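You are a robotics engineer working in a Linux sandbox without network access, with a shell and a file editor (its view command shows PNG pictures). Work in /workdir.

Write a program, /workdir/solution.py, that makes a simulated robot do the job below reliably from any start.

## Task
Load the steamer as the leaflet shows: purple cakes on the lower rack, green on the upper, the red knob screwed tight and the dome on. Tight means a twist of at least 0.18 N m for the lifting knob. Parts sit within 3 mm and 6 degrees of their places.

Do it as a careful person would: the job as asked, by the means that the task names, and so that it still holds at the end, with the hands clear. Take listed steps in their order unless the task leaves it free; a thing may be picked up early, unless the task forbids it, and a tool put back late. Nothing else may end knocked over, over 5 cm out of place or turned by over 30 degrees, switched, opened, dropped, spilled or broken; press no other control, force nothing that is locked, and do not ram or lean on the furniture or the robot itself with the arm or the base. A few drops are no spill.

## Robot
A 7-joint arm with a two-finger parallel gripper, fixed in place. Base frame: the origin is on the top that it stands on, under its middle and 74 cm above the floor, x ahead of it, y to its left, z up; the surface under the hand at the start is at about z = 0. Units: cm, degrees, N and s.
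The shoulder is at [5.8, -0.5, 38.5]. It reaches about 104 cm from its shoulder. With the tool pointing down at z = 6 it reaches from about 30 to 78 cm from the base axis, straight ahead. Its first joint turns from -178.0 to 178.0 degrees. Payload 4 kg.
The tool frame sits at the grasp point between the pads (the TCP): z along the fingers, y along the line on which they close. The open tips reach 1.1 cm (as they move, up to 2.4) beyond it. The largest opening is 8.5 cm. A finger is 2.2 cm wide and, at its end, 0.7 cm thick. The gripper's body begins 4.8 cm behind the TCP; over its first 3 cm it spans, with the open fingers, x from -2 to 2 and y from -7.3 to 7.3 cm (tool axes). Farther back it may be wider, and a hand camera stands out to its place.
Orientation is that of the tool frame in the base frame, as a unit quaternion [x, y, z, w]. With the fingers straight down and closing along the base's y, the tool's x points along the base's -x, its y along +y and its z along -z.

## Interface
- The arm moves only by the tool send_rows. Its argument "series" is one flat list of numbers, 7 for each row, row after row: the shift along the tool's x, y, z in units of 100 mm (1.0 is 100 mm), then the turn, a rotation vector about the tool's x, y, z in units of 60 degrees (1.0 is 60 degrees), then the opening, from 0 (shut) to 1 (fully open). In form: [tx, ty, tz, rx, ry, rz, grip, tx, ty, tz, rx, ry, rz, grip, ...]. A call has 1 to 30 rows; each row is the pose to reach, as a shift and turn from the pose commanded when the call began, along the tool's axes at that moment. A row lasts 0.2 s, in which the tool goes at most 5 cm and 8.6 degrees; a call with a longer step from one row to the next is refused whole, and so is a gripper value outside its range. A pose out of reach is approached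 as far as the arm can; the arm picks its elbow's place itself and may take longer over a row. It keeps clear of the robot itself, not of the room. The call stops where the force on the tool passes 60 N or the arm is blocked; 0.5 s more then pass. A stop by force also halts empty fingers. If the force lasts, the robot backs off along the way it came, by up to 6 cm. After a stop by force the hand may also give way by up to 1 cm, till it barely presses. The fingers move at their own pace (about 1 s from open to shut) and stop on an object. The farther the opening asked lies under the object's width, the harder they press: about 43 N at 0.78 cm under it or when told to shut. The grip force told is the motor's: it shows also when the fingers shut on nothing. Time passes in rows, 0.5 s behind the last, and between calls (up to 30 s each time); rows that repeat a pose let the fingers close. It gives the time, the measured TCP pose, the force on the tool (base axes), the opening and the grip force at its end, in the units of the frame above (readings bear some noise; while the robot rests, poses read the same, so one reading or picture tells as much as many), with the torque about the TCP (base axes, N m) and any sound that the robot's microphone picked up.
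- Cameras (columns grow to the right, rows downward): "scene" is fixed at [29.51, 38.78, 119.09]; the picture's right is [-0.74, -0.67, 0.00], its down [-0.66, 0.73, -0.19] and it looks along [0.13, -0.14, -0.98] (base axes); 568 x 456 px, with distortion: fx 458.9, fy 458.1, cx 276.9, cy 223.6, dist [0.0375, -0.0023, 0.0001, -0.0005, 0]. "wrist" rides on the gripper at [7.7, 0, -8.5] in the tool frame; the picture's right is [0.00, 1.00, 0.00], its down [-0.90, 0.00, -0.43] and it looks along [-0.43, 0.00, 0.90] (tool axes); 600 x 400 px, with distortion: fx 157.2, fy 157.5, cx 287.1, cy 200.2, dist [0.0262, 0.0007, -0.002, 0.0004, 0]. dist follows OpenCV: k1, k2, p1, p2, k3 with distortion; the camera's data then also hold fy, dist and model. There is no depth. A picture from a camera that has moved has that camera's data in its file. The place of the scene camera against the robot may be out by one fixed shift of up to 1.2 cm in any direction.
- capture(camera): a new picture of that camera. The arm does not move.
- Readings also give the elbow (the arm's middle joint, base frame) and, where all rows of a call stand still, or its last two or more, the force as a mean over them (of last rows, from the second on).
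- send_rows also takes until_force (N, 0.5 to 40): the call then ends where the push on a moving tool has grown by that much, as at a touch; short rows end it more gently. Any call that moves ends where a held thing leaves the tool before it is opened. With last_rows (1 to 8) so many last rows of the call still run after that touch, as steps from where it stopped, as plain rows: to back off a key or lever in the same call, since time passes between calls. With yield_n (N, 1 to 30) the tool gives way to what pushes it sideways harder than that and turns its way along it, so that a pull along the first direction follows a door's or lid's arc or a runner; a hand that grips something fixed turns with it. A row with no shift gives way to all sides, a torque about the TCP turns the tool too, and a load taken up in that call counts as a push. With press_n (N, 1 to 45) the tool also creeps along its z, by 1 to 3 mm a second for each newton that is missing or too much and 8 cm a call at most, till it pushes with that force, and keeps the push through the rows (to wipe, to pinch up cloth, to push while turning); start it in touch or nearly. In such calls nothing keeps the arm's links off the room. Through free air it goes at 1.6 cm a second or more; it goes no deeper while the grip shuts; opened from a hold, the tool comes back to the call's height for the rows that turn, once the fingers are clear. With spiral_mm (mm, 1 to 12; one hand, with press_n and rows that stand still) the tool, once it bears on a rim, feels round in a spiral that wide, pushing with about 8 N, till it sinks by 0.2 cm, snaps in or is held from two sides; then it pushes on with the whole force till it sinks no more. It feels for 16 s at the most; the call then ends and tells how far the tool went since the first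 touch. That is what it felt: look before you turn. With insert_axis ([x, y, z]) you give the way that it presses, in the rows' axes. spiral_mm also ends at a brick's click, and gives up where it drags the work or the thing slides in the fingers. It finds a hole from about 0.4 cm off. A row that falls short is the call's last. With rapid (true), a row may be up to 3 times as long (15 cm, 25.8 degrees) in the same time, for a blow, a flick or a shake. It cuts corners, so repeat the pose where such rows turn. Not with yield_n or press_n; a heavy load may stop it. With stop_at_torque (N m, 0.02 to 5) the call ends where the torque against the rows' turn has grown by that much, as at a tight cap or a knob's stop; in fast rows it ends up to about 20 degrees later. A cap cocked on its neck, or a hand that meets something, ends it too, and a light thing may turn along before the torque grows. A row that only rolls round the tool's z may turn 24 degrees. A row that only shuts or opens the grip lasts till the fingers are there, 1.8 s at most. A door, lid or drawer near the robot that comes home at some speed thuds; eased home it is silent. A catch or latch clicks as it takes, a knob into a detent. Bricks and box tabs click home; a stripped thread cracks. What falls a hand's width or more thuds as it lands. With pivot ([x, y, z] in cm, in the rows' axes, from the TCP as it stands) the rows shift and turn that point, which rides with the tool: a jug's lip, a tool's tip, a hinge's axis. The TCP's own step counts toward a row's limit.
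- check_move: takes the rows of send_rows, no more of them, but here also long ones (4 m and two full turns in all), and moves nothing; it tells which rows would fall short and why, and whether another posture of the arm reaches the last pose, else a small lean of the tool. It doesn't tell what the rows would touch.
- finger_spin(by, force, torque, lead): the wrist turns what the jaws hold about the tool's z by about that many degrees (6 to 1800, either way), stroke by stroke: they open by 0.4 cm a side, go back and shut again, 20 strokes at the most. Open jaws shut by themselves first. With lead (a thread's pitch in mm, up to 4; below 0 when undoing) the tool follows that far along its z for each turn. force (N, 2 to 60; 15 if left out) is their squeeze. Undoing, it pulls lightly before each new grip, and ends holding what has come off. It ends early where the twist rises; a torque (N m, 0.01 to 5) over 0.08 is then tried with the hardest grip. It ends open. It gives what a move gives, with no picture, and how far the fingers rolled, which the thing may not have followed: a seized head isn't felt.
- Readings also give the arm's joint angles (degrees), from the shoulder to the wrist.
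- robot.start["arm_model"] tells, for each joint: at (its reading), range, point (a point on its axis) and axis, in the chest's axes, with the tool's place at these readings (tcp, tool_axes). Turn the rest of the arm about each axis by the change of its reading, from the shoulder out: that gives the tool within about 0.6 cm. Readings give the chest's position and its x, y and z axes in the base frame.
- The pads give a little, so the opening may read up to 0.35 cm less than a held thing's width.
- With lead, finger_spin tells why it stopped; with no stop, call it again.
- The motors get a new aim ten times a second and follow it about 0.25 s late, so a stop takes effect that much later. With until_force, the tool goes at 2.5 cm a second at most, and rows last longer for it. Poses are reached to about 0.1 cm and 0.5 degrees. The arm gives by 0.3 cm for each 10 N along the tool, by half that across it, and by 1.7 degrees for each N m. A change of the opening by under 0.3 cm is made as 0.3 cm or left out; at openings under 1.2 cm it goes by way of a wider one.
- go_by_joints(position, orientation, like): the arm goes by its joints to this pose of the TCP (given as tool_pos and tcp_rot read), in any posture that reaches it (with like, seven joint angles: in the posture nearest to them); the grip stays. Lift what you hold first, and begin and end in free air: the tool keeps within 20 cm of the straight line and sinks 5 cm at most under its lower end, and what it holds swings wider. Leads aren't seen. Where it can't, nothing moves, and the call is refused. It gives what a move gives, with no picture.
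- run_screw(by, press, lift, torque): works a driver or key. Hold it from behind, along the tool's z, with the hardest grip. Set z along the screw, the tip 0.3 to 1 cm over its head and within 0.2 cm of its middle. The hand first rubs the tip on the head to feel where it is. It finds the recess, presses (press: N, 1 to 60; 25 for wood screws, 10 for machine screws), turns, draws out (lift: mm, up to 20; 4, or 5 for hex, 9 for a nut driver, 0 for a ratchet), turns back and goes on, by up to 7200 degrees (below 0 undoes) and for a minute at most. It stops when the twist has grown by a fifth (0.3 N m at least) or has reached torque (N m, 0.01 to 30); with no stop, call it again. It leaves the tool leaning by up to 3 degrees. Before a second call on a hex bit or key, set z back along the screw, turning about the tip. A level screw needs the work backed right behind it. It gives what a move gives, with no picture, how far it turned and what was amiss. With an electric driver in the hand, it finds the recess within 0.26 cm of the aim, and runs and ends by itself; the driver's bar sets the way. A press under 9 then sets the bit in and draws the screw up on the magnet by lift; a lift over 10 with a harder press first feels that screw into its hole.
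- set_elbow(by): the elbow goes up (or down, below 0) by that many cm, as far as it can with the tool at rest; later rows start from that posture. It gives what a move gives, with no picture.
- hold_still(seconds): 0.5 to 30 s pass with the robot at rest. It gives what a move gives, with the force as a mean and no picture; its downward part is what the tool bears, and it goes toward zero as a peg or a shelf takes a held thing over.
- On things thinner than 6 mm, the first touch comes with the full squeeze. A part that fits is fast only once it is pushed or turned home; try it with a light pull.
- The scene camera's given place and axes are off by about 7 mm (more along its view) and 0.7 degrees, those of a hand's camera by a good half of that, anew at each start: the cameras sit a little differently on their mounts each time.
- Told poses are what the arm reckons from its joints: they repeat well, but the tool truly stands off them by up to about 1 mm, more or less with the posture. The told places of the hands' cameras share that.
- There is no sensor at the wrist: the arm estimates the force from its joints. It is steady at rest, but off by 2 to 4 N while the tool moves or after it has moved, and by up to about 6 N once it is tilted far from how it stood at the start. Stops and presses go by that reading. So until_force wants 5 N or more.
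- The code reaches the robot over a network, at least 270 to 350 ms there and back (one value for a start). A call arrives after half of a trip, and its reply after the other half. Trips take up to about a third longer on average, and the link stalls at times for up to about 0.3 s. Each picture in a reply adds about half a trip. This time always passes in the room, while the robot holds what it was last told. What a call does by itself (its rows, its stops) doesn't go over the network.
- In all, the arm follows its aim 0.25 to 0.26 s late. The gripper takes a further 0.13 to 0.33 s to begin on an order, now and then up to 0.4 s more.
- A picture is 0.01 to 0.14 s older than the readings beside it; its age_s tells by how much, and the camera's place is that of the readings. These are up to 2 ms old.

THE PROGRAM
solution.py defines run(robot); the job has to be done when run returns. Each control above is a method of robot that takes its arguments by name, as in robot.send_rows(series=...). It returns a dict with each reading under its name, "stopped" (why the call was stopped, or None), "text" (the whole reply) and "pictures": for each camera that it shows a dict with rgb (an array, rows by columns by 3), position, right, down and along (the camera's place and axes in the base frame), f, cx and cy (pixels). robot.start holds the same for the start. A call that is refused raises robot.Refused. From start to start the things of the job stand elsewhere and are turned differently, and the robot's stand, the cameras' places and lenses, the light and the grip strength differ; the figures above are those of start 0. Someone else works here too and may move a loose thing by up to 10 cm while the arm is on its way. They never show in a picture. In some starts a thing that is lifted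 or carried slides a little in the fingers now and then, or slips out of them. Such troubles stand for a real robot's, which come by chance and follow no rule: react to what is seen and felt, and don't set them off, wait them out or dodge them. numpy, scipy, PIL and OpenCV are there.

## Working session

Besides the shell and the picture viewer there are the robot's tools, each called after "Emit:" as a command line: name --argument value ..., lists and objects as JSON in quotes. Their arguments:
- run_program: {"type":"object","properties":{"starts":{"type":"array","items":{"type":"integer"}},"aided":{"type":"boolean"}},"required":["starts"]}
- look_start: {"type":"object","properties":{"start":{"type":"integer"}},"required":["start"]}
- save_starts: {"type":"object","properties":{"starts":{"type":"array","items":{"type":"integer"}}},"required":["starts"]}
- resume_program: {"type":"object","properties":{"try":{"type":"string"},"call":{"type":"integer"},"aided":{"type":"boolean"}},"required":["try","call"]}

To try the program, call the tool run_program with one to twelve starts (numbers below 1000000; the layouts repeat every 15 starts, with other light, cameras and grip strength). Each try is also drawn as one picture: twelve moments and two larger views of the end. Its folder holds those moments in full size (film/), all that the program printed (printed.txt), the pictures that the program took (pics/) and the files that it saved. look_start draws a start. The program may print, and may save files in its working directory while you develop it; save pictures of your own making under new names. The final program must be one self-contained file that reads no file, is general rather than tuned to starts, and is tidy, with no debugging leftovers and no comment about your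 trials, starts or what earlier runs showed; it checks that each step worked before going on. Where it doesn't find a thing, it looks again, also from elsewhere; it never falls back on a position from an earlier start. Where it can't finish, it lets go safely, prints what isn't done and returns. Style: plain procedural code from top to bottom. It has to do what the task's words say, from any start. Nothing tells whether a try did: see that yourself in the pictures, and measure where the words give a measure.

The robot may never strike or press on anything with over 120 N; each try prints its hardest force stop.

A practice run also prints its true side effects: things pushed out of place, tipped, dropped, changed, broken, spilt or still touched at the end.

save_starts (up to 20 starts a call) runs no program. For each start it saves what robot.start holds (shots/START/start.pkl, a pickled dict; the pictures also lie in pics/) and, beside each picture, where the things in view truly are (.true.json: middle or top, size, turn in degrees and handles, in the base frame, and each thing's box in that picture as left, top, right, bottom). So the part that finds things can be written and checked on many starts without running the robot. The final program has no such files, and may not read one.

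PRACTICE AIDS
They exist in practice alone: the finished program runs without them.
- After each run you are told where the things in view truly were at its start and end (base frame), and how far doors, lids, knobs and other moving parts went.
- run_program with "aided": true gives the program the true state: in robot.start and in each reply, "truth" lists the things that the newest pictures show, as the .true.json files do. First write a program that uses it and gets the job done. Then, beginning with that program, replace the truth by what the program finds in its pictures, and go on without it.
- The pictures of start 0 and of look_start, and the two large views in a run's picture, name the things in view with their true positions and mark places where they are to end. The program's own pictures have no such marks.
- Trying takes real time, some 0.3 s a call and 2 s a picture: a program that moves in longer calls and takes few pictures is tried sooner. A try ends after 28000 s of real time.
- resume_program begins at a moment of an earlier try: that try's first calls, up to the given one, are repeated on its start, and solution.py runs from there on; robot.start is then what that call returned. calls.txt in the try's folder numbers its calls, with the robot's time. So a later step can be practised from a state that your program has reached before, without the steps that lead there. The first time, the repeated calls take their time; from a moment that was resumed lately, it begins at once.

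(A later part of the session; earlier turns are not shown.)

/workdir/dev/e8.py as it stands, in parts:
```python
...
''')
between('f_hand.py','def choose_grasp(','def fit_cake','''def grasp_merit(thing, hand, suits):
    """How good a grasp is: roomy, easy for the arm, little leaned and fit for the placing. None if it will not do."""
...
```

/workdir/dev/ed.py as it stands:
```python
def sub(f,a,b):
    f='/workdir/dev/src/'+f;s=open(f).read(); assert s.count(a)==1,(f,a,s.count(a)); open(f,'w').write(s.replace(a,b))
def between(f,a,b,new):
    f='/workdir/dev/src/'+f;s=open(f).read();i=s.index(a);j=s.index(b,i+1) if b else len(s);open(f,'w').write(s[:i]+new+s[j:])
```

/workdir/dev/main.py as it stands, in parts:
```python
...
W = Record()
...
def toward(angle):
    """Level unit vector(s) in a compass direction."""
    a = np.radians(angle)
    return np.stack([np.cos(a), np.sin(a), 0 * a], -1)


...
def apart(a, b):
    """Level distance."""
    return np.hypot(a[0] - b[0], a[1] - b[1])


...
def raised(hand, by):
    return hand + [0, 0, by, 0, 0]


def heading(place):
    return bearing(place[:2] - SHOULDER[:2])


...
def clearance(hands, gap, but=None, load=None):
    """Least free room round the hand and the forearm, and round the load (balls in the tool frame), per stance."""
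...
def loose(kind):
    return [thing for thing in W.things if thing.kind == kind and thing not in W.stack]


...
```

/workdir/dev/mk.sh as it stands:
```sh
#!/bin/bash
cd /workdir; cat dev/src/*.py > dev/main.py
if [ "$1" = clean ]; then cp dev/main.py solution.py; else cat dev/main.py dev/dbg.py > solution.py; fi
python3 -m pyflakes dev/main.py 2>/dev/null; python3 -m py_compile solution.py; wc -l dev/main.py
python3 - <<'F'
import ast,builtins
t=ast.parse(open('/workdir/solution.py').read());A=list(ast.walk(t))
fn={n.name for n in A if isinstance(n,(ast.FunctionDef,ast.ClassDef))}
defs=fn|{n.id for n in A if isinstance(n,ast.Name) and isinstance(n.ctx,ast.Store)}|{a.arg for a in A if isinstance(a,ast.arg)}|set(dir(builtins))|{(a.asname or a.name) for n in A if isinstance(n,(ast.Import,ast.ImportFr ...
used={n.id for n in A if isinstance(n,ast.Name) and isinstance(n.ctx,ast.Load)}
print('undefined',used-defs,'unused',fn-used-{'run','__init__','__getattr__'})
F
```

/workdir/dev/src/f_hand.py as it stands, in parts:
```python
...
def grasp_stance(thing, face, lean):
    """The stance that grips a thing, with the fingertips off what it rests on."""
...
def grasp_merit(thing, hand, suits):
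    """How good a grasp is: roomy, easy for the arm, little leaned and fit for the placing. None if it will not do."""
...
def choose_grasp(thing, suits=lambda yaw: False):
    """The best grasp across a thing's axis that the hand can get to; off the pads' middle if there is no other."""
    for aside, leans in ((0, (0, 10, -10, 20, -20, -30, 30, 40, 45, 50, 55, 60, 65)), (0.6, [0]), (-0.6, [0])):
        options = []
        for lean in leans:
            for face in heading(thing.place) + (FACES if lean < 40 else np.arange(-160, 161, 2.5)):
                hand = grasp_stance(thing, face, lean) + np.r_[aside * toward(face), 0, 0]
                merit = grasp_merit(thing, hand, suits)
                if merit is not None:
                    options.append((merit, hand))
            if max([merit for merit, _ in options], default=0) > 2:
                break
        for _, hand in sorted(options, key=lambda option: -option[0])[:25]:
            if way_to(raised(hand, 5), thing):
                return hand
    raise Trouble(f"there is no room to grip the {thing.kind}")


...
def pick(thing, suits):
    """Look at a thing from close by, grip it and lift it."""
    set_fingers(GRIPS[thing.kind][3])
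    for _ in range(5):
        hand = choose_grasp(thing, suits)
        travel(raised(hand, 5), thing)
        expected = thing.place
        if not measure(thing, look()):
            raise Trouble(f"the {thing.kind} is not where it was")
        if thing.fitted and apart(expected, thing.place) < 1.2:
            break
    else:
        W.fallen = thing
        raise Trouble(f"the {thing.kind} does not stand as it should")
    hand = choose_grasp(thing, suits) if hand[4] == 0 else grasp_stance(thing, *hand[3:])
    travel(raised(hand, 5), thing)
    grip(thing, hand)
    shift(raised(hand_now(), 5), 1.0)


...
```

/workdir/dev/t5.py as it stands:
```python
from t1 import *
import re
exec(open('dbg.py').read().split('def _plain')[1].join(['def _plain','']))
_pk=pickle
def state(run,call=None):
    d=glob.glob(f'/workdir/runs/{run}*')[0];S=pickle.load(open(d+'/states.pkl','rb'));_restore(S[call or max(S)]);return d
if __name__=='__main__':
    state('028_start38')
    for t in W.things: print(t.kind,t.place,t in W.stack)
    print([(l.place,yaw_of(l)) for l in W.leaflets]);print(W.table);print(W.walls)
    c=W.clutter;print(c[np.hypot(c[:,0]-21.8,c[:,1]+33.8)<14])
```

```bash
cd /workdir/dev; cat > e9.py <<'E'
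from ed import *
sub('f_hand.py','''    for aside, leans in ((0, (0, 10, -10, 20, -20, -30, 30, 40, 45, 50, 55, 60, 65)), (0.6, [0]), (-0.6, [0])):
        options = []
        for lean in leans:
''','''    for aside in (0, 0.6, -0.6):
        options = []
        for lean in (0, 10, -10, 20, -20) + (() if aside else (-30, 30, 40, 45, 50, 55, 60, 65)):
''')
sub('f_hand.py','else grasp_stance(thing, *hand[3:])','else hand + np.r_[thing.place - expected, 0, 0]')
E
python3 e9.py; cat > u4.py <<'E'
from t5 import *
state('028_start27');r=R2('028_start27');n=max(r.pics);W.reading=r.pics[n]['reading'];W.held=None;W.opening=4
t=min(loose('spacer'),key=lambda t:apart(t.place,W.stack[0].place));t.place=np.array([41.32,-2.71,.64]);print(W.stack[0].place)
for turn in (-160,160):
 for lean in (0,10,-10,20):
  for aside in (0,-.6):
    face=heading(t.place)+turn
    h=grasp_stance(t,face,lean)+np.r_[aside*toward(face),0,0]
    print(turn,lean,aside,clearance([raised(h,k) for k in (0,1.5,3,5)],4,t),grasp_merit(t,h,lambda y:0))
print(choose_grasp(t))
E
python3 u4.py
```

```text
[48.8  -3.47  0.  ]
-160 0 0 [-0.55 -0.55  0.55  2.55] None
-160 0 -0.6 [-0.3  -0.17  0.57  2.55] None
-160 10 0 [-0.57 -0.57  0.59  2.55] None
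-160 10 -0.6 [-0.24 -0.24  0.69  2.65] None
-160 -10 0 [-0.57 -0.51  0.43  2.43] None
-160 -10 -0.6 [-0.56 -0.17  0.49  2.45] None
-160 20 0 [-0.58 -0.58  0.59  2.34] None
-160 20 -0.6 [-0.71 -0.28  0.81  1.78] None
160 0 0 [-0.49 -0.49  0.55  2.55] None
160 0 -0.6 [-0.26 -0.07  0.6   2.56] None
160 10 0 [-0.57 -0.57  0.62  2.58] None
160 10 -0.6 [-0.13 -0.13  0.71  2.67] -1.1153372895353764
160 -10 0 [-0.61 -0.48  0.43  2.43] None
160 -10 -0.6 [-0.53 -0.07  0.53  2.46] None
160 20 0 [-0.63 -0.63  0.61  2.17] None
160 20 -0.6 [-0.87 -0.17  0.79  1.92] None
[ 42.07  -3.05   4.22 -24.39 -10.  ]
```

```bash
cd /workdir/dev; ./mk.sh; cat inj.py >> ../solution.py
```

```text
1667 dev/main.py
undefined set() unused {'_restore'}
```

Emit:
run_program --starts '[38,31,35,37,27,42,43,44,45,46,47,48]' --aided true

```text
start 38: the program ran to its end; ended at 1110 s after 483 calls; force stops 0; side effects: none; picture: runs/029_start38/film.png
truly, at the start (base frame, cm): spacer tube middle [21.8, -33.8, 1.6], turned -168.0 degrees; steaming rack middle [22.5, 7.6, 1.2], turned -2.0 degrees; purple cake cup middle [20.2, -40.9, 1.9], turned 157.0 degrees; purple cake cup middle [42.8, -61.8, 1.9], turned -4.0 degrees; purple cake cup middle [59.9, 23.1, 1.9], turned -158.0 degrees; purple cake cup middle [19.0, -13.3, 1.9], turned -133.0 degrees; purple cake cup middle [37.4, -45.9, 1.9], turned 158.0 degrees; spacer tube middle [50.6, -9.8, 1.6], turned -67.0 degrees; steaming rack middle [44.8, 5.6, 1.2], turned -90.0 degrees; green cake cup middle [21.5, 23.8, 1.9], turned -5.0 degrees; green cake cup middle [51.0, 22.6, 1.9], turned -41.0 degrees; green cake cup middle [20.1, -50.9, 1.9], turned 7.0 degrees; green cake cup middle [27.1, -52.8, 1.9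], turned 3.0 degrees; green cake cup middle [32.0, 22.1, 1.9], turned -137.0 degrees; glass dome middle [53.9, -42.4, 7.6], turned -90.0 degrees; lifting knob middle [33.3, -37.3, 1.2], turned 63.0 degrees
truly, at the end (base frame, cm): steaming rack middle [36.9, -17.9, 11.2], turned -54.0 degrees; steaming rack middle [37.1, -18.0, 5.8], turned -162.0 degrees; green cake cup middle [41.5, -21.3, 10.7], turned -89.0 degrees; green cake cup middle [31.3, -17.9, 10.7], turned -90.0 degrees; green cake cup middle [35.3, -23.3, 10.7], turned 90.0 degrees; green cake cup middle [35.4, -12.7, 10.7], turned 90.0 degrees; green cake cup middle [41.6, -14.8, 10.7], turned 89.0 degrees; glass dome middle [37.2, -18.1, 11.0], turned -81.0 degrees; lifting knob middle [37.0, -18.0, 13.6], turned 40.0 degrees; steamer pan middle [37.0, -18.0, 6.7], turned -90.0 degrees; leaflet middle [64.9, -7.1, 13.3], turned -91.0 degrees
The steamer is loaded.

start 31: the program ran to its end; ended at 849 s after 440 calls; force stops 0; side effects: none; picture: runs/029_start31/film.png
truly, at the start (base frame, cm): spacer tube middle [57.2, -11.4, 1.6], turned -143.0 degrees; steaming rack middle [67.2, -25.3, 1.2], turned 178.0 degrees; purple cake cup middle [30.9, -21.1, 1.9], turned 166.0 degrees; purple cake cup middle [12.7, -23.3, 1.9], turned -98.0 degrees; purple cake cup middle [83.2, -32.7, 1.9], turned -95.0 degrees; purple cake cup middle [49.5, -20.0, 1.9], turned 2.0 degrees; purple cake cup middle [39.8, -9.3, 1.9], turned 44.0 degrees; spacer tube middle [18.3, -21.5, 1.6], turned -174.0 degrees; steaming rack middle [66.0, -44.1, 1.2], turned 179.0 degrees; green cake cup middle [75.8, -7.8, 1.9], turned -163.0 degrees; green cake cup middle [82.6, -52.4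, 1.9], turned -115.0 degrees; green cake cup middle [23.7, -18.1, 1.9], turned -179.0 degrees; green cake cup middle [0.4, -32.7, 1.9], turned 0.0 degrees; green cake cup middle [81.6, -44.4, 1.9], turned -91.0 degrees; glass dome middle [14.9, -52.0, 7.6], turned 148.0 degrees; lifting knob middle [46.6, -14.2, 1.2], turned -84.0 degrees
truly, at the end (base frame, cm): spacer tube middle [57.2, -11.4, 1.6], turned -143.0 degrees; steaming rack middle [67.2, -25.3, 1.2], turned 178.0 degrees; purple cake cup middle [42.0, -42.7, 5.3], turned -180.0 degrees; purple cake cup middle [12.7, -23.3, 1.9], turned -98.0 degrees; purple cake cup middle [83.2, -32.7, 1.9], turned -95.0 degrees; purple cake cup middle [38.7, -32.5, 5.3], turned 0.0 degrees; purple cake cup middle [31.6, -30.7, 2.2], turned 120.0 degrees; steaming rack middle [42.1, -37.0, 5.9], turned -180.0 degrees; green cake cup middle [75.8, -7.8, 1.9], turned -163.0 degrees; green cake cup middle [82.6, -52.4, 1.9], turned -115.0 degrees; green cake cup middle [23.7, -18.1, 1.9], turned -179.0 degrees; green cake cup middle [0.4, -32.7, 1.9], turned 0.0 degrees; green cake cup middle [81.6, -44.4, 1.9], turned -91.0 degrees; glass dome middle [14.9, -52.0, 7.6], turned 148.0 degrees; lifting knob middle [46.6, -14.2, 1.2], turned -84.0 degrees; steamer pan middle [42.0, -37.0, 6.7], turned 180.0 degrees
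INJECT rod rack
Trouble: the rack slipped out of the fingers.
INJECT carry purple cake
Trouble: the purple cake slipped out of the fingers.
Trouble: there is no room to grip the purple cake.
Trouble: there is no room to grip the purple cake.
Trouble: there is no room to grip the purple cake.
Trouble: there is no room to grip the purple cake.
Trouble: there is no room to grip the purple cake.
Trouble: there is no room to grip the purple cake.
Stopped: a step failed again and again. Not done: purple cake 3, purple cake 4, purple cake 5, upper spacer, upper rack, green cake 1, green cake 2, green cake 3, green cake 4, green cake 5, red knob, dome.

start 35: the program ran to its end; ended at 675 s after 345 calls; force stops 0; side effects: none; picture: runs/029_start35/film.png
truly, at the start (base frame, cm): spacer tube middle [33.4, 17.5, 1.6], turned 35.0 degrees; steaming rack middle [49.7, 36.8, 1.2], turned 107.0 degrees; purple cake cup middle [25.1, 1.9, 1.9], turned -159.0 degrees; purple cake cup middle [39.1, -10.0, 1.9], turned -85.0 degrees; purple cake cup middle [78.6, 36.2, 1.9], turned -43.0 degrees; purple cake cup middle [34.5, -2.2, 1.9], turned 18.0 degrees; purple cake cup middle [46.5, 17.5, 1.9], turned -148.0 degrees; spacer tube middle [41.5, 22.0, 1.6], turned -114.0 degrees; steaming rack middle [76.9, 16.2, 1.2], turned -132.0 degrees; green cake cup middle [62.9, 21.0, 1.9], turned 135.0 degrees; green cake cup middle [67.9, 40.6, 1.9], turned 129.0 degrees; green cake cup middle [39.7, 13.5, 1.9], turned -38.0 degrees; green cake cup middle [23.3, -25.1, 1.9], turned 136.0 degrees; green cake cup middle [102.7, 14.6, 1.9], turned -73.0 degrees; glass dome middle [47.0, -29.1, 7.6], turned -1.0 degrees; lifting knob middle [35.3,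 7.9, 1.2], turned -58.0 degrees
truly, at the end (base frame, cm): 
INJECT carry spacer
Trouble: the spacer slipped out of the fingers.
INJECT tip purple cake
Trouble: the purple cake slipped out of the fingers.
Trouble: there is no free spot for the purple cake.
Trouble: there is no free spot for the purple cake.
Trouble: there is no free spot for the purple cake.
Trouble: there is no free spot for the purple cake.
Trouble: there is no free spot for the purple cake.
Trouble: there is no free spot for the purple cake.
Stopped: a step failed again and again. Not done: purple cake 4, purple cake 5, upper spacer, upper rack, green cake 1, green cake 2, green cake 3, green cake 4, green cake 5, red knob, dome.

start 37: the program ran to its end; ended at 1930 s after 978 calls; force stops 0; side effects: none; picture: runs/029_start37/film.png
truly, at the start (base frame, cm): spacer tube middle [39.5, 13.4, 1.6], turned 124.0 degrees; steaming rack middle [53.6, 27.0, 1.2], turned -146.0 degrees; purple cake cup middle [18.7, -1.0, 1.9], turned -108.0 degrees; purple cake cup middle [26.8, -19.9, 1.9], turned -91.0 degrees; purple cake cup middle [71.2, 31.8, 1.9], turned 102.0 degrees; purple cake cup middle [26.3, 11.2, 1.9], turned 138.0 degrees; purple cake cup middle [38.2, -18.8, 1.9], turned 35.0 degrees; spacer tube middle [31.6, 2.0, 1.6], turned 176.0 degrees; steaming rack middle [69.8, 7.7, 1.2], turned -133.0 degrees; green cake cup middle [50.8, 47.0, 1.9], turned -60.0 degrees; green cake cup middle [85.3, 11.7, 1.9], turned 118.0 degrees; green cake cup middle [31.0, -11.4, 1.9], turned -75.0 degrees; green cake cup middle [25.2, -40.2, 1.9], turned -98.0 degrees; green cake cup middle [78.1, 23.4, 1.9], turned 153.0 degrees; glass dome middle [44.8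, -34.3, 7.6], turned -135.0 degrees; lifting knob middle [37.1, 8.6, 1.2], turned 166.0 degrees
truly, at the end (base frame, cm): 
INJECT carry purple cake
Trouble: the purple cake slipped out of the fingers.
INJECT carry purple cake
Trouble: the purple cake slipped out of the fingers.
Trouble: the spacer does not stand as it should.
INJECT carry green cake
Trouble: the green cake slipped out of the fingers.
INJECT tip knob
Trouble: the knob slipped out of the fingers.
Trouble: there is no free spot for the knob.
Trouble: there is no free spot for the knob.
Trouble: there is no free spot for the knob.
Trouble: there is no free spot for the knob.
Trouble: there is no free spot for the knob.
Trouble: there is no free spot for the knob.
Stopped: a step failed again and again. Not done: red knob, dome.

start 27: the program ran to its end; ended at 724 s after 381 calls; force stops 0; side effects: none; picture: runs/029_start27/film.png
truly, at the start (base frame, cm): spacer tube middle [43.6, 10.4, 1.6], turned -165.0 degrees; steaming rack middle [56.7, 20.0, 1.2], turned -135.0 degrees; purple cake cup middle [24.2, -3.3, 1.9], turned -136.0 degrees; purple cake cup middle [26.2, -18.1, 1.9], turned -102.0 degrees; purple cake cup middle [75.1, 27.8, 1.9], turned -102.0 degrees; purple cake cup middle [33.4, 10.6, 1.9], turned -142.0 degrees; purple cake cup middle [14.2, -24.0, 1.9], turned 36.0 degrees; spacer tube middle [38.5, 15.6, 1.6], turned -3.0 degrees; steaming rack middle [71.0, 7.7, 1.2], turned -135.0 degrees; green cake cup middle [67.9, 38.3, 1.9], turned -68.0 degrees; green cake cup middle [87.1, 12.2, 1.9], turned -51.0 degrees; green cake cup middle [14.7, -5.9, 1.9], turned -23.0 degrees; green cake cup middle [20.9, -33.4, 1.9], turned 47.0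 degrees; green cake cup middle [41.6, 37.1, 1.9], turned 22.0 degrees; glass dome middle [38.2, -27.6, 7.6], turned -135.0 degrees; lifting knob middle [32.3, -14.8, 1.2], turned -37.0 degrees
truly, at the end (base frame, cm): spacer tube middle [41.3, -2.8, 2.2], turned -150.0 degrees; steaming rack middle [56.7, 20.0, 1.2], turned -135.0 degrees; purple cake cup middle [24.2, -3.3, 1.9], turned -136.0 degrees; purple cake cup middle [26.2, -18.1, 1.9], turned -102.0 degrees; purple cake cup middle [75.1, 27.8, 1.9], turned -102.0 degrees; purple cake cup middle [33.4, 10.6, 1.9], turned -142.0 degrees; purple cake cup middle [14.2, -24.0, 1.9], turned 36.0 degrees; spacer tube middle [38.5, 15.6, 1.6], turned -3.0 degrees; steaming rack middle [71.0, 7.7, 1.2], turned -135.0 degrees; green cake cup middle [67.9, 38.3, 1.9], turned -68.0 degrees; green cake cup middle [87.1, 12.2, 1.9], turned -51.0 degrees; green cake cup middle [14.7, -5.9, 1.9], turned -23.0 degrees; green cake cup middle [20.9, -33.4, 1.9], turned 47.0 degrees; green cake cup middle [41.6, 37.1, 1.9], turned 22.0 degrees; glass dome middle [38.2, -27.6, 7.6], turned -135.0 degrees; lifting knob middle [32.3, -14.8, 1.2], turned -37.0 degrees
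INJECT view spacer
Trouble: the spacer slipped out of the fingers.
Trouble: the fingers met something beside the spacer.
Trouble: the fingers met something beside the spacer.
Trouble: the fingers met something beside the spacer.
Trouble: the fingers met something beside the spacer.
Trouble: the fingers met something beside the spacer.
Trouble: the fingers met something beside the spacer.
Stopped: a step failed again and again. Not done: lower spacer, lower rack, purple cake 1, purple cake 2, purple cake 3, purple cake 4, purple cake 5, upper spacer, upper rack, green cake 1, green cake 2, green cake 3, green cake 4, green cake 5, red knob, dome.

start 42: the program ran to its end; ended at 1165 s after 539 calls; force stops 0; side effects: none; picture: runs/029_start42/film.png
truly, at the start (base frame, cm): spacer tube middle [43.6, 10.4, 1.6], turned -165.0 degrees; steaming rack middle [56.7, 20.0, 1.2], turned -135.0 degrees; purple cake cup middle [24.2, -3.3, 1.9], turned -136.0 degrees; purple cake cup middle [26.2, -18.1, 1.9], turned -102.0 degrees; purple cake cup middle [75.1, 27.8, 1.9], turned -102.0 degrees; purple cake cup middle [33.4, 10.6, 1.9], turned -142.0 degrees; purple cake cup middle [14.2, -24.0, 1.9], turned 36.0 degrees; spacer tube middle [38.5, 15.6, 1.6], turned -3.0 degrees; steaming rack middle [71.0, 7.7, 1.2], turned -135.0 degrees; green cake cup middle [67.9, 38.3, 1.9], turned -68.0 degrees; green cake cup middle [87.1, 12.2, 1.9], turned -51.0 degrees; green cake cup middle [14.7, -5.9, 1.9], turned -23.0 degrees; green cake cup middle [20.9, -33.4, 1.9], turned 47.0 degrees; green cake cup middle [41.6, 37.1, 1.9], turned 22.0 degrees; glass dome middle [38.2, -27.6, 7.6], turned -135.0 degrees; lifting knob middle [32.3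, -14.8, 1.2], turned -37.0 degrees
truly, at the end (base frame, cm): steaming rack middle [48.9, -3.5, 11.2], turned -171.0 degrees; purple cake cup middle [47.9, 2.1, 5.3], turned -131.0 degrees; steaming rack middle [48.9, -3.5, 5.8], turned -135.0 degrees; green cake cup middle [44.9, 0.4, 10.7], turned -136.0 degrees; green cake cup middle [54.4, -4.5, 10.7], turned 46.0 degrees; green cake cup middle [49.7, -9.0, 10.7], turned 47.0 degrees; green cake cup middle [51.4, 1.5, 10.7], turned 47.0 degrees; green cake cup middle [43.9, -6.1, 10.7], turned 45.0 degrees; glass dome middle [48.9, -3.6, 11.0], turned -105.0 degrees; lifting knob middle [48.8, -3.5, 13.6], turned -173.0 degrees; steamer pan middle [48.8, -3.5, 6.7], turned -135.0 degrees; leaflet middle [74.7, -16.7, 13.3], turned -135.0 degrees
Trouble: there is no free spot for the green cake.
The steamer is loaded.

start 43: the program ran to its end; ended at 1201 s after 563 calls; force stops 0; side effects: none; picture: runs/029_start43/film.png
truly, at the start (base frame, cm): spacer tube middle [43.8, 12.5, 1.6], turned 139.0 degrees; steaming rack middle [47.0, 34.4, 1.2], turned -44.0 degrees; purple cake cup middle [25.8, -4.9, 1.9], turned -146.0 degrees; purple cake cup middle [26.7, -16.2, 1.9], turned 48.0 degrees; purple cake cup middle [62.3, 39.8, 1.9], turned -34.0 degrees; purple cake cup middle [31.2, 18.6, 1.9], turned -81.0 degrees; purple cake cup middle [32.1, -8.8, 1.9], turned 38.0 degrees; spacer tube middle [35.3, 13.8, 1.6], turned 72.0 degrees; steaming rack middle [74.5, 11.2, 1.2], turned -135.0 degrees; green cake cup middle [62.8, 29.6, 1.9], turned -127.0 degrees; green cake cup middle [90.5, 17.5, 1.9], turned -138.0 degrees; green cake cup middle [17.4, -12.6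, 1.9], turned -68.0 degrees; green cake cup middle [17.9, -25.5, 1.9], turned -57.0 degrees; green cake cup middle [81.4, 24.9, 1.9], turned 47.0 degrees; glass dome middle [41.8, -27.8, 7.6], turned -179.0 degrees; lifting knob middle [33.6, 3.5, 1.2], turned 89.0 degrees
truly, at the end (base frame, cm): steaming rack middle [52.4, 0.1, 11.2], turned -99.0 degrees; purple cake cup middle [51.5, 5.7, 5.3], turned 46.0 degrees; steaming rack middle [52.5, 0.1, 5.8], turned -135.0 degrees; green cake cup middle [55.0, 5.1, 10.7], turned -134.0 degrees; green cake cup middle [48.5, 4.0, 10.7], turned -135.0 degrees; green cake cup middle [47.5, -2.4, 10.7], turned 45.0 degrees; green cake cup middle [53.4, -5.4, 10.7], turned 48.0 degrees; green cake cup middle [58.1, -0.8, 10.7], turned 44.0 degrees; glass dome middle [52.4, 0.1, 11.0], turned -143.0 degrees; lifting knob middle [52.4, 0.0, 13.6], turned 36.0 degrees; steamer pan middle [52.4, 0.0, 6.7], turned -135.0 degrees; leaflet middle [81.3, -10.0, 13.3], turned -135.0 degrees
Trouble: the fingers did not get hold of the green cake.
The steamer is loaded.

start 44: the program ran to its end; ended at 1126 s after 506 calls; force stops 0; side effects: none; picture: runs/029_start44/film.png
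truly, at the start (base frame, cm): spacer tube middle [41.7, 16.6, 1.6], turned 27.0 degrees; steaming rack middle [50.8, 36.4, 1.2], turned -38.0 degrees; purple cake cup middle [28.6, 0.6, 1.9], turned 173.0 degrees; purple cake cup middle [40.4, -16.5, 1.9], turned -119.0 degrees; purple cake cup middle [66.5, 44.9, 1.9], turned -91.0 degrees; purple cake cup middle [35.3, -10.3, 1.9], turned -108.0 degrees; purple cake cup middle [32.9, 10.2, 1.9], turned -95.0 degrees; spacer tube middle [60.8, -11.6, 1.6], turned 166.0 degrees; steaming rack middle [74.5, 11.2, 1.2], turned -135.0 degrees; green cake cup middle [69.1, 28.3, 1.9], turned -112.0 degrees; green cake cup middle [77.8, 26.3, 1.9], turned -151.0 degrees; green cake cup middle [23.0, -13.8, 1.9], turned -13.0 degrees; green cake cup middle [16.8, -23.3, 1.9], turned 129.0 degrees; green cake cup middle [60.6, 25.0, 1.9], turned 104.0 degrees; glass dome middle [47.3, -30.5, 7.6], turned -131.0 degrees; lifting knob middle [37.0, 21.7, 1.2], turned -95.0 degrees
truly, at the end (base frame, cm): steaming rack middle [52.4, 0.1, 11.2], turned -99.0 degrees; purple cake cup middle [46.8, 0.9, 5.3], turned -136.0 degrees; purple cake cup middle [51.4, 5.5, 5.3], turned -134.0 degrees; steaming rack middle [52.4, 0.1, 5.8], turned -135.0 degrees; green cake cup middle [57.9, -0.9, 10.7], turned -136.0 degrees; green cake cup middle [48.4, 4.0, 10.7], turned -135.0 degrees; green cake cup middle [47.4, -2.6, 10.7], turned 45.0 degrees; green cake cup middle [53.2, -5.6, 10.7], turned -136.0 degrees; green cake cup middle [54.9, 4.9, 10.7], turned 45.0 degrees; glass dome middle [52.4, -0.1, 11.0], turned -94.0 degrees; lifting knob middle [52.3, 0.0, 13.6], turned -179.0 degrees; steamer pan middle [52.3,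 0.0, 6.7], turned -135.0 degrees; leaflet middle [77.8, -13.8, 13.3], turned -135.0 degrees
The steamer is loaded.

start 45: the program ran to its end; ended at 1141 s after 529 calls; force stops 0; side effects: none; picture: runs/029_start45/film.png
truly, at the start (base frame, cm): spacer tube middle [44.9, 20.1, 1.6], turned 22.0 degrees; steaming rack middle [60.5, 30.6, 1.2], turned -132.0 degrees; purple cake cup middle [35.0, 24.5, 1.9], turned 173.0 degrees; purple cake cup middle [30.2, 9.6, 1.9], turned -36.0 degrees; purple cake cup middle [82.8, 41.2, 1.9], turned 161.0 degrees; purple cake cup middle [33.2, 0.7, 1.9], turned 55.0 degrees; purple cake cup middle [24.3, -24.3, 1.9], turned 102.0 degrees; spacer tube middle [64.9, 0.6, 1.6], turned 74.0 degrees; steaming rack middle [74.5, 18.3, 1.2], turned -135.0 degrees; green cake cup middle [38.4, 37.6, 1.9], turned 73.0 degrees; green cake cup middle [97.1, 18.4, 1.9], turned 28.0 degrees; green cake cup middle [20.6, 4.3, 1.9], turned -157.0 degrees; green cake cup middle [28.6, -11.7, 1.9], turned -52.0 degrees; green cake cup middle [86.7, 27.6, 1.9], turned 59.0 degrees; glass dome middle [44.5, -20.6, 7.6], turned -130.0 degrees; lifting knob middle [39.5, 17.8, 1.2], turned -143.0 degrees
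truly, at the end (base frame, cm): steaming rack middle [52.4, 7.1, 11.2], turned -171.0 degrees; purple cake cup middle [51.5, 12.5, 5.3], turned 44.0 degrees; steaming rack middle [52.4, 7.1, 5.8], turned -136.0 degrees; green cake cup middle [57.9, 6.3, 10.7], turned 45.0 degrees; green cake cup middle [53.2, 1.5, 10.7], turned 44.0 degrees; green cake cup middle [47.4, 4.5, 10.7], turned -135.0 degrees; green cake cup middle [54.8, 12.0, 10.7], turned 43.0 degrees; green cake cup middle [48.4, 11.0, 10.7], turned 45.0 degrees; glass dome middle [52.4, 7.1, 11.0], turned -93.0 degrees; steamer pan middle [52.3, 7.1, 6.7], turned -135.0 degrees; leaflet middle [78.3, -6.1, 13.3], turned -135.0 degrees
The steamer is loaded.

start 46: the program ran to its end; ended at 1275 s after 562 calls; force stops 0; side effects: none; picture: runs/029_start46/film.png
truly, at the start (base frame, cm): spacer tube middle [57.2, -11.4, 1.6], turned -143.0 degrees; steaming rack middle [67.2, -25.3, 1.2], turned 178.0 degrees; purple cake cup middle [30.9, -21.1, 1.9], turned 166.0 degrees; purple cake cup middle [12.7, -23.3, 1.9], turned -98.0 degrees; purple cake cup middle [83.2, -32.7, 1.9], turned -95.0 degrees; purple cake cup middle [49.5, -20.0, 1.9], turned 2.0 degrees; purple cake cup middle [39.8, -9.3, 1.9], turned 44.0 degrees; spacer tube middle [18.3, -21.5, 1.6], turned -174.0 degrees; steaming rack middle [66.0, -44.1, 1.2], turned 179.0 degrees; green cake cup middle [75.8, -7.8, 1.9], turned -163.0 degrees; green cake cup middle [82.6, -52.4, 1.9], turned -115.0 degrees; green cake cup middle [23.7, -18.1, 1.9], turned -179.0 degrees; green cake cup middle [0.4, -32.7, 1.9], turned 0.0 degrees; green cake cup middle [81.6, -44.4, 1.9], turned -91.0 degrees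; glass dome middle [14.9, -52.0, 7.6], turned 148.0 degrees; lifting knob middle [46.6, -14.2, 1.2], turned -84.0 degrees
truly, at the end (base frame, cm): steaming rack middle [42.0, -37.0, 11.2], turned 144.0 degrees; steaming rack middle [42.0, -37.0, 5.8], turned 180.0 degrees; green cake cup middle [45.2, -41.6, 10.7], turned -180.0 degrees; green cake cup middle [36.6, -35.3, 10.7], turned -178.0 degrees; green cake cup middle [41.9, -31.4, 10.7], turned -179.0 degrees; green cake cup middle [47.2, -35.3, 10.7], turned 0.0 degrees; green cake cup middle [38.6, -41.6, 10.7], turned 180.0 degrees; glass dome middle [42.0, -37.1, 11.0], turned -177.0 degrees; steamer pan middle [41.9, -37.0, 6.7], turned 180.0 degrees; leaflet middle [51.0, -64.7, 13.3], turned 180.0 degrees
The steamer is loaded.

start 47: the program ran to its end; ended at 1178 s after 530 calls; force stops 0; side effects: none; picture: runs/029_start47/film.png
truly, at the start (base frame, cm): spacer tube middle [39.7, 27.4, 1.6], turned -72.0 degrees; steaming rack middle [57.0, 28.7, 1.2], turned -135.0 degrees; purple cake cup middle [23.3, 18.4, 1.9], turned -132.0 degrees; purple cake cup middle [33.8, 18.2, 1.9], turned 56.0 degrees; purple cake cup middle [48.8, 42.0, 1.9], turned 115.0 degrees; purple cake cup middle [22.7, 2.6, 1.9], turned 161.0 degrees; purple cake cup middle [25.7, -15.2, 1.9], turned -127.0 degrees; spacer tube middle [45.3, 20.3, 1.6], turned -17.0 degrees; steaming rack middle [69.7, 14.8, 1.2], turned -131.0 degrees; green cake cup middle [66.9, 39.2, 1.9], turned -137.0 degrees; green cake cup middle [74.7, 31.5, 1.9], turned 177.0 degrees; green cake cup middle [15.5, -4.9, 1.9], turned -40.0 degrees; green cake cup middle [19.2, -29.8, 1.9], turned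 126.0 degrees; green cake cup middle [63.4, 50.5, 1.9], turned 104.0 degrees; glass dome middle [38.6, -22.6, 7.6], turned -132.0 degrees; lifting knob middle [30.7, -5.8, 1.2], turned -67.0 degrees
truly, at the end (base frame, cm): steaming rack middle [48.9, 3.6, 11.2], turned -171.0 degrees; steaming rack middle [48.8, 3.7, 5.8], turned -134.0 degrees; green cake cup middle [54.4, 2.7, 10.7], turned -134.0 degrees; green cake cup middle [43.9, 0.9, 10.7], turned -134.0 degrees; green cake cup middle [51.3, 8.6, 10.7], turned 45.0 degrees; green cake cup middle [44.8, 7.6, 10.7], turned -135.0 degrees; green cake cup middle [49.7, -2.0, 10.7], turned 46.0 degrees; glass dome middle [48.9, 3.6, 11.0], turned -93.0 degrees; steamer pan middle [48.8, 3.6, 6.7], turned -135.0 degrees; leaflet middle [74.7, -9.6, 13.3], turned -135.0 degrees
The steamer is loaded.

start 48: the program ran to its end; ended at 1307 s after 619 calls; force stops 0; side effects: none; picture: runs/029_start48/film.png
truly, at the start (base frame, cm): spacer tube middle [24.1, 22.2, 1.6], turned -90.0 degrees; steaming rack middle [64.1, 42.8, 1.2], turned -135.0 degrees; purple cake cup middle [42.2, 29.3, 1.9], turned -172.0 degrees; purple cake cup middle [32.1, 5.2, 1.9], turned -116.0 degrees; purple cake cup middle [73.7, 58.4, 1.9], turned -161.0 degrees; purple cake cup middle [33.1, 18.2, 1.9], turned 169.0 degrees; purple cake cup middle [38.6, 36.2, 1.9], turned 139.0 degrees; spacer tube middle [51.7, 38.5, 1.6], turned -55.0 degrees; steaming rack middle [77.6, 29.3, 1.2], turned -138.0 degrees; green cake cup middle [55.3, 53.6, 1.9], turned -118.0 degrees; green cake cup middle [90.0, 40.7, 1.9], turned -143.0 degrees; green cake cup middle [25.2, -12.5, 1.9], turned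 130.0 degrees; green cake cup middle [29.9, -3.9, 1.9], turned -2.0 degrees; green cake cup middle [82.1, 46.6, 1.9], turned -120.0 degrees; glass dome middle [44.8, -12.7, 7.6], turned 134.0 degrees; lifting knob middle [40.0, 8.1, 1.2], turned 159.0 degrees
truly, at the end (base frame, cm): steaming rack middle [55.9, 17.7, 11.2], turned -172.0 degrees; steaming rack middle [55.9, 17.7, 5.8], turned -135.0 degrees; green cake cup middle [50.9, 15.2, 10.7], turned -135.0 degrees; green cake cup middle [51.9, 21.7, 10.7], turned -137.0 degrees; green cake cup middle [56.7, 12.2, 10.7], turned -135.0 degrees; green cake cup middle [58.5, 22.6, 10.7], turned 47.0 degrees; green cake cup middle [61.4, 16.8, 10.7], turned -138.0 degrees; glass dome middle [55.9, 17.7, 11.0], turned 171.0 degrees; steamer pan middle [55.8, 17.6, 6.7], turned -135.0 degrees; leaflet middle [83.1, 5.3, 13.3], turned -136.0 degrees
The steamer is loaded.
```

```bash
cd /workdir; python3 dev/sum.py 029 | cut -c1-420; grep -c leant runs/029*/trace.txt
```

```text
== 029_start27 ['44']
 dark [] knob [] [] dome [] []
 inspect max off 0.05 minq 0.81 yaw 0.0; measure n 1 minq 0.92; spirals 0 pan 1 calib 1 setdown 0 true_rack 0
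   TROUBLE the spacer slipped out of the fingers
   TROUBLE the fingers met something beside the spacer
   TROUBLE the fingers met something beside the spacer
   TROUBLE the fingers met something beside the spacer
   TROUBLE the fingers met something beside the spacer
   TROUBLE the fingers met something beside the spacer
   TROUBLE the fingers met something beside the spacer
   
== 029_start31 ['58']
 dark [0.84] knob [] [] dome [] []
 seated n 2 max xy 0.08 yaw 0.5 minq 0.81; inspect max off 0.08 minq 0.49 yaw 1.4; measure n 7 minq 0.80; grip max 0.29 minq 0.70 spirals 0 pan 1 calib 1 setdown 2 true_rack 0
   TROUBLE the rack slipped out of the fingers
   TROUBLE the purple cake slipped out of the fingers
   TROUBLE there is no room to grip the purple cake
   TROUBLE there is no room to grip the purple cake
   TROUBLE there is no room to grip the purple cake
   TROUBLE there is no room to grip the purple cake
   TROUBLE there is no room to grip the purple cake
   TROUBLE there is no room to grip the purple cake
   purp0 z5.3 d0.1 y0 | purp6 z5.3 d0.0 y0 | tube0 z3.2 d0.0 | rack0 z5.9 d0.1 y0
== 029_start35 ['47']
 dark [0.64] knob [] [] dome [] []
 seated n 3 max xy 0.14 yaw 2.2 minq 0.47; inspect max off 0.16 minq 0.27 yaw 1.7; measure n 9 minq 0.58; grip max 0.56 minq 0.62 spirals 0 pan 2 calib 1 setdown 1 true_rack 0
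   TROUBLE the spacer slipped out of the fingers
   TROUBLE the purple cake slipped out of the fingers
   TROUBLE there is no free spot for the purple cake
   TROUBLE there is no free spot for the purple cake
   TROUBLE there is no free spot for the purple cake
   TROUBLE there is no free spot for the purple cake
   TROUBLE there is no free spot for the purple cake
   TROUBLE there is no free spot for the purple cake
   purp2 z5.3 d0.2 y-0 | purp4 z5.3 d0.0 y4 | purp8 z5.3 d0.2 y2 | tube0 z3.2 d0.1 | rack0 z5.9 d0.1 y1
== 029_start37 ['111']
 dark [1.   0.95] knob [] [] dome [] []
 seated n 10 max xy 0.19 yaw 2.0 minq 0.55; inspect max off 0.09 minq 0.63 yaw 0.5; measure n 28 minq 0.29; grip max 0.35 minq 0.67 spirals 0 pan 1 calib 1 setdown 10 true_rack 0
   TROUBLE the purple cake slipped out of the fingers
   TROUBLE the purple cake slipped out of the fingers
   TROUBLE the spacer does not stand as it should
   TROUBLE the green cake slipped out of the fingers
   TROUBLE the knob slipped out of the fingers
   TROUBLE there is no free spot for the knob
   TROUBLE there is no free spot for the knob
   TROUBLE there is no free spot for the knob
   TROUBLE there is no free spot for the knob
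   TROUBLE there is no free spot for the knob
   TROUBLE there is no free spot for the knob
   gree1 z10.7 d0.1 y-1 | gree3 z10.7 d0.1 y-0 | gree5 z10.7 d0.1 y2 | gree7 z10.7 d0.2 y1 | gree9 z10.7 d0.1 y1 | purp0 z5.3 d0.1 y2 | purp2 z5.3 d0.1 y-2 | purp4 z5.3 d0.1 y-0 | purp6 z5.3 d0.1 y-0 | purp8 z5.3 d0.2 y-0 | tube0 z3.2 d0.1 | tube0 z8.5 d0.2 t180 | rack0 z5.9 d0.2 y-0 | rack0 z11.2 d0.1 y1
== 029_start38 ['51']
 dark [0.82 0.93] knob [13.16] [[0.03, 0.05, -0.06, 0.96]] dome [3.68] [[0.15, -0.1, -0.02, 0.27, 0.54]]
 seated n 10 max xy 0.13 yaw 3.6 minq 0.73; inspect max off 0.10 minq 0.42 yaw 1.0; measure n 18 minq 0.64; grip max 0.28 minq 0.69 spirals 1 pan 1 calib 1 setdown 2 true_rack 0
   dome0 z11.0 d0.2 | gree1 z10.7 d0.1 y-1 | gree3 z10.7 d0.1 y0 | gree5 z10.7 d0.1 y0 | gree7 z10.7 d0.0 y0 | gree9 z10.7 d0.0 y1 | knob0 z13.6 d0.0 | purp0 z5.3 d0.0 y1 | purp2 z5.3 d0.1 y3 | purp4 z5.3 d0.0 y0 | purp6 z5.3 d0.1 y0 | purp8 z5.3 d0.1 y-1 | tube0 z3.1 d0.1 | tube0 z8.5 d0.1 | rack0 z5.8 d0.1 y0 | rack0 z11.2 d0.1 y0
== 029_start42 ['69']
 dark [0.97 0.91] knob [13.12] [[-0.01, -0.0, 0.0, 0.95]] dome [3.79] [[0.12, -0.05, 0.01, 0.08, 0.61]]
 seated n 10 max xy 0.18 yaw 2.9 minq 0.69; inspect max off 0.11 minq 0.59 yaw 0.7; measure n 20 minq 0.75; grip max 0.52 minq 0.69 spirals 0 pan 1 calib 1 setdown 4 true_rack 0
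  F 8 505 persist>persist>persist>screw_knob>start_thread>holds_fast>_send 2
   TROUBLE there is no free spot for the green cake
   dome0 z11.0 d0.2 | gree1 z10.7 d0.2 y1 | gree3 z10.7 d0.1 y2 | gree5 z10.7 d0.1 y-1 | gree7 z10.7 d0.1 y-0 | gree9 z10.7 d0.0 y2 | knob0 z13.6 d0.0 | purp0 z5.3 d0.0 y1 | purp2 z5.3 d0.1 y-2 | purp4 z5.3 d0.1 y4 | purp6 z5.3 d0.1 y-1 | purp8 z5.3 d0.0 y-0 | tube0 z3.1 d0.1 | tube0 z8.5 d0.0 | rack0 z5.8 d0.1 y-0 | rack0 z11.2 d0.1 y-0
== 029_start43 ['51']
 dark [0.92 0.84] knob [13.21] [[0.1, 0.03, -0.18, 0.96]] dome [3.28] [[-0.0, 0.05, 0.07, 0.63, 0.48]]
 seated n 10 max xy 0.12 yaw 2.3 minq 0.61; inspect max off 0.12 minq 0.45 yaw 0.9; measure n 21 minq 0.62; grip max 0.34 minq 0.68 spirals 0 pan 1 calib 1 setdown 4 true_rack 0
  F 10 529 persist>persist>persist>screw_knob>start_thread>holds_fast>_send 2
   TROUBLE the fingers did not get hold of the green cake
   dome0 z11.0 d0.0 | gree1 z10.7 d0.2 y-1 | gree3 z10.7 d0.1 y1 | gree5 z10.7 d0.1 y0 | gree7 z10.7 d0.1 y0 | gree9 z10.7 d0.2 y3 | knob0 z13.6 d0.1 | purp0 z5.3 d0.1 y0 | purp2 z5.3 d0.1 y1 | purp4 z5.3 d0.1 y1 | purp6 z5.3 d0.1 y0 | purp8 z5.3 d0.1 y1 | tube0 z3.1 d0.0 | tube0 z8.5 d0.1 | rack0 z5.8 d0.1 y0 | rack0 z11.2 d0.0 y0
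== 029_start44 ['49']
 dark [0.92 0.88] knob [13.07] [[-0.02, -0.04, -0.07, 0.96]] dome [3.36] [[0.1, -0.06, 0.01, 0.13, 0.57]]
 seated n 10 max xy 0.14 yaw 2.1 minq 0.72; inspect max off 0.15 minq 0.63 yaw 1.0; measure n 20 minq 0.78; grip max 0.28 minq 0.71 spirals 1 pan 1 calib 1 setdown 4 true_rack 0
   dome0 z11.0 d0.1 | gree1 z10.7 d0.0 y-1 | gree3 z10.7 d0.1 y0 | gree5 z10.7 d0.0 y0 | gree7 z10.7 d0.1 y0 | gree9 z10.7 d0.1 y-1 | knob0 z13.6 d0.1 | purp0 z5.3 d0.1 y0 | purp2 z5.3 d0.1 y1 | purp4 z5.3 d0.1 y1 | purp6 z5.3 d0.0 y-1 | purp8 z5.3 d0.1 y2 | tube0 z3.1 d0.1 | tube0 z8.5 d0.1 | rack0 z5.8 d0.1 y0 | rack0 z11.2 d0.1 y0
== 029_start45 ['53']
 dark [0.98 0.79] knob [13.08] [[0.01, 0.05, -0.04, 0.96]] dome [3.29] [[0.19, -0.06, 0.06, 0.41, 0.56]]
 seated n 10 max xy 0.14 yaw 3.0 minq 0.68; inspect max off 0.09 minq 0.49 yaw 3.8; measure n 20 minq 0.68; grip max 0.36 minq 0.54 spirals 1 pan 1 calib 1 setdown 4 true_rack 1
  F 9 497 persist>persist>persist>screw_knob>start_thread>holds_fast>_send 2
   dome0 z11.0 d0.1 | gree1 z10.7 d0.1 y0 | gree3 z10.7 d0.1 y-2 | gree5 z10.7 d0.1 y0 | gree7 z10.7 d0.1 y0 | gree9 z10.7 d0.1 y-1 | knob0 z13.6 d0.0 | purp0 z5.3 d0.1 y-1 | purp2 z5.3 d0.0 y1 | purp4 z5.3 d0.2 y-1 | purp6 z5.3 d0.1 y-1 | purp8 z5.3 d0.2 y-1 | tube0 z3.1 d0.1 | tube0 z8.5 d0.0 | rack0 z5.8 d0.1 y-1 | rack0 z11.2 d0.1 y0
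== 029_start46 ['51']
 dark [0.87 0.56] knob [13.13] [[-0.1, 0.03, -0.16, 0.95]] dome [3.38] [[0.12, 0.24, -0.23, 1.06, 0.46]]
 seated n 10 max xy 0.18 yaw 1.7 minq 0.64; inspect max off 0.19 minq 0.30 yaw 1.5; measure n 24 minq 0.67; grip max 0.36 minq 0.54 spirals 3 pan 1 calib 1 setdown 6 true_rack 0
  F 8 529 persist>persist>persist>screw_knob>start_thread>holds_fast>_send 2
   dome0 z11.0 d0.1 | gree1 z10.7 d0.1 y-0 | gree3 z10.7 d0.1 y-0 | gree5 z10.7 d0.1 y1 | gree7 z10.7 d0.1 y2 | gree9 z10.7 d0.1 y-0 | knob0 z13.6 d0.1 | purp0 z5.3 d0.0 y-0 | purp2 z5.3 d0.1 y-0 | purp4 z5.3 d0.1 y1 | purp6 z5.3 d0.1 y1 | purp8 z5.3 d0.1 y-0 | tube0 z3.1 d0.1 | tube0 z8.5 d0.0 | rack0 z5.8 d0.0 y-0 | rack0 z11.2 d0.0 y-0
== 029_start47 ['56']
 dark [0.93 0.7 ] knob [13.1] [[0.02, 0.03, -0.2, 0.96]] dome [3.51] [[0.14, 0.01, 0.07, 0.25, 0.49]]
 seated n 10 max xy 0.15 yaw 2.0 minq 0.59; inspect max off 0.09 minq 0.38 yaw 1.1; measure n 21 minq 0.60; grip max 0.42 minq 0.58 spirals 0 pan 1 calib 1 setdown 5 true_rack 0
  F 9 499 persist>persist>persist>screw_knob>start_thread>holds_fast>_send 2
   dome0 z11.0 d0.1 | gree1 z10.7 d0.1 y0 | gree3 z10.7 d0.1 y-1 | gree5 z10.7 d0.1 y-1 | gree7 z10.7 d0.1 y0 | gree9 z10.7 d0.0 y0 | knob0 z13.6 d0.1 | purp0 z5.3 d0.1 y1 | purp2 z5.3 d0.1 y-1 | purp4 z5.3 d0.1 y1 | purp6 z5.3 d0.1 y0 | purp8 z5.3 d0.1 y0 | tube0 z3.1 d0.1 | tube0 z8.5 d0.1 | rack0 z5.8 d0.2 y0 | rack0 z11.2 d0.1 y-1
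== 029_start48 ['59']
 dark [0.75 0.63] knob [13.09] [[-0.09, -0.08, -0.14, 0.91]] dome [3.59] [[-0.01, -0.03, 0.17, 0.8, 0.41]]
 seated n 10 max xy 0.16 yaw 3.2 minq 0.65; inspect max off 0.24 minq 0.40 yaw 1.8; measure n 22 minq 0.58; grip max 0.60 minq 0.51 spirals 2 pan 1 calib 1 setdown 6 true_rack 2
  F 12 587 persist>persist>persist>screw_knob>start_thread>holds_fast>_send 2
   dome0 z11.0 d0.1 | gree1 z10.7 d0.1 y-3 | gree3 z10.7 d0.2 y2 | gree5 z10.7 d0.2 y-2 | gree7 z10.7 d0.2 y0 | gree9 z10.7 d0.1 y0 | knob0 z13.6 d0.0 | purp0 z5.3 d0.1 y-1 | purp2 z5.3 d0.1 y-2 | purp4 z5.3 d0.2 y1 | purp6 z5.3 d0.2 y3 | purp8 z5.3 d0.2 y-1 | tube0 z3.1 d0.0 | tube0 z8.5 d0.0 | rack0 z5.8 d0.1 y0 | rack0 z11.2 d0.1 y-1
runs/029_start27/trace.txt:0
runs/029_start31/trace.txt:0
runs/029_start35/trace.txt:0
runs/029_start37/trace.txt:0
runs/029_start38/trace.txt:0
runs/029_start42/trace.txt:0
runs/029_start43/trace.txt:0
runs/029_start44/trace.txt:0
runs/029_start45/trace.txt:0
runs/029_start46/trace.txt:0
runs/029_start47/trace.txt:0
runs/029_start48/trace.txt:0
```

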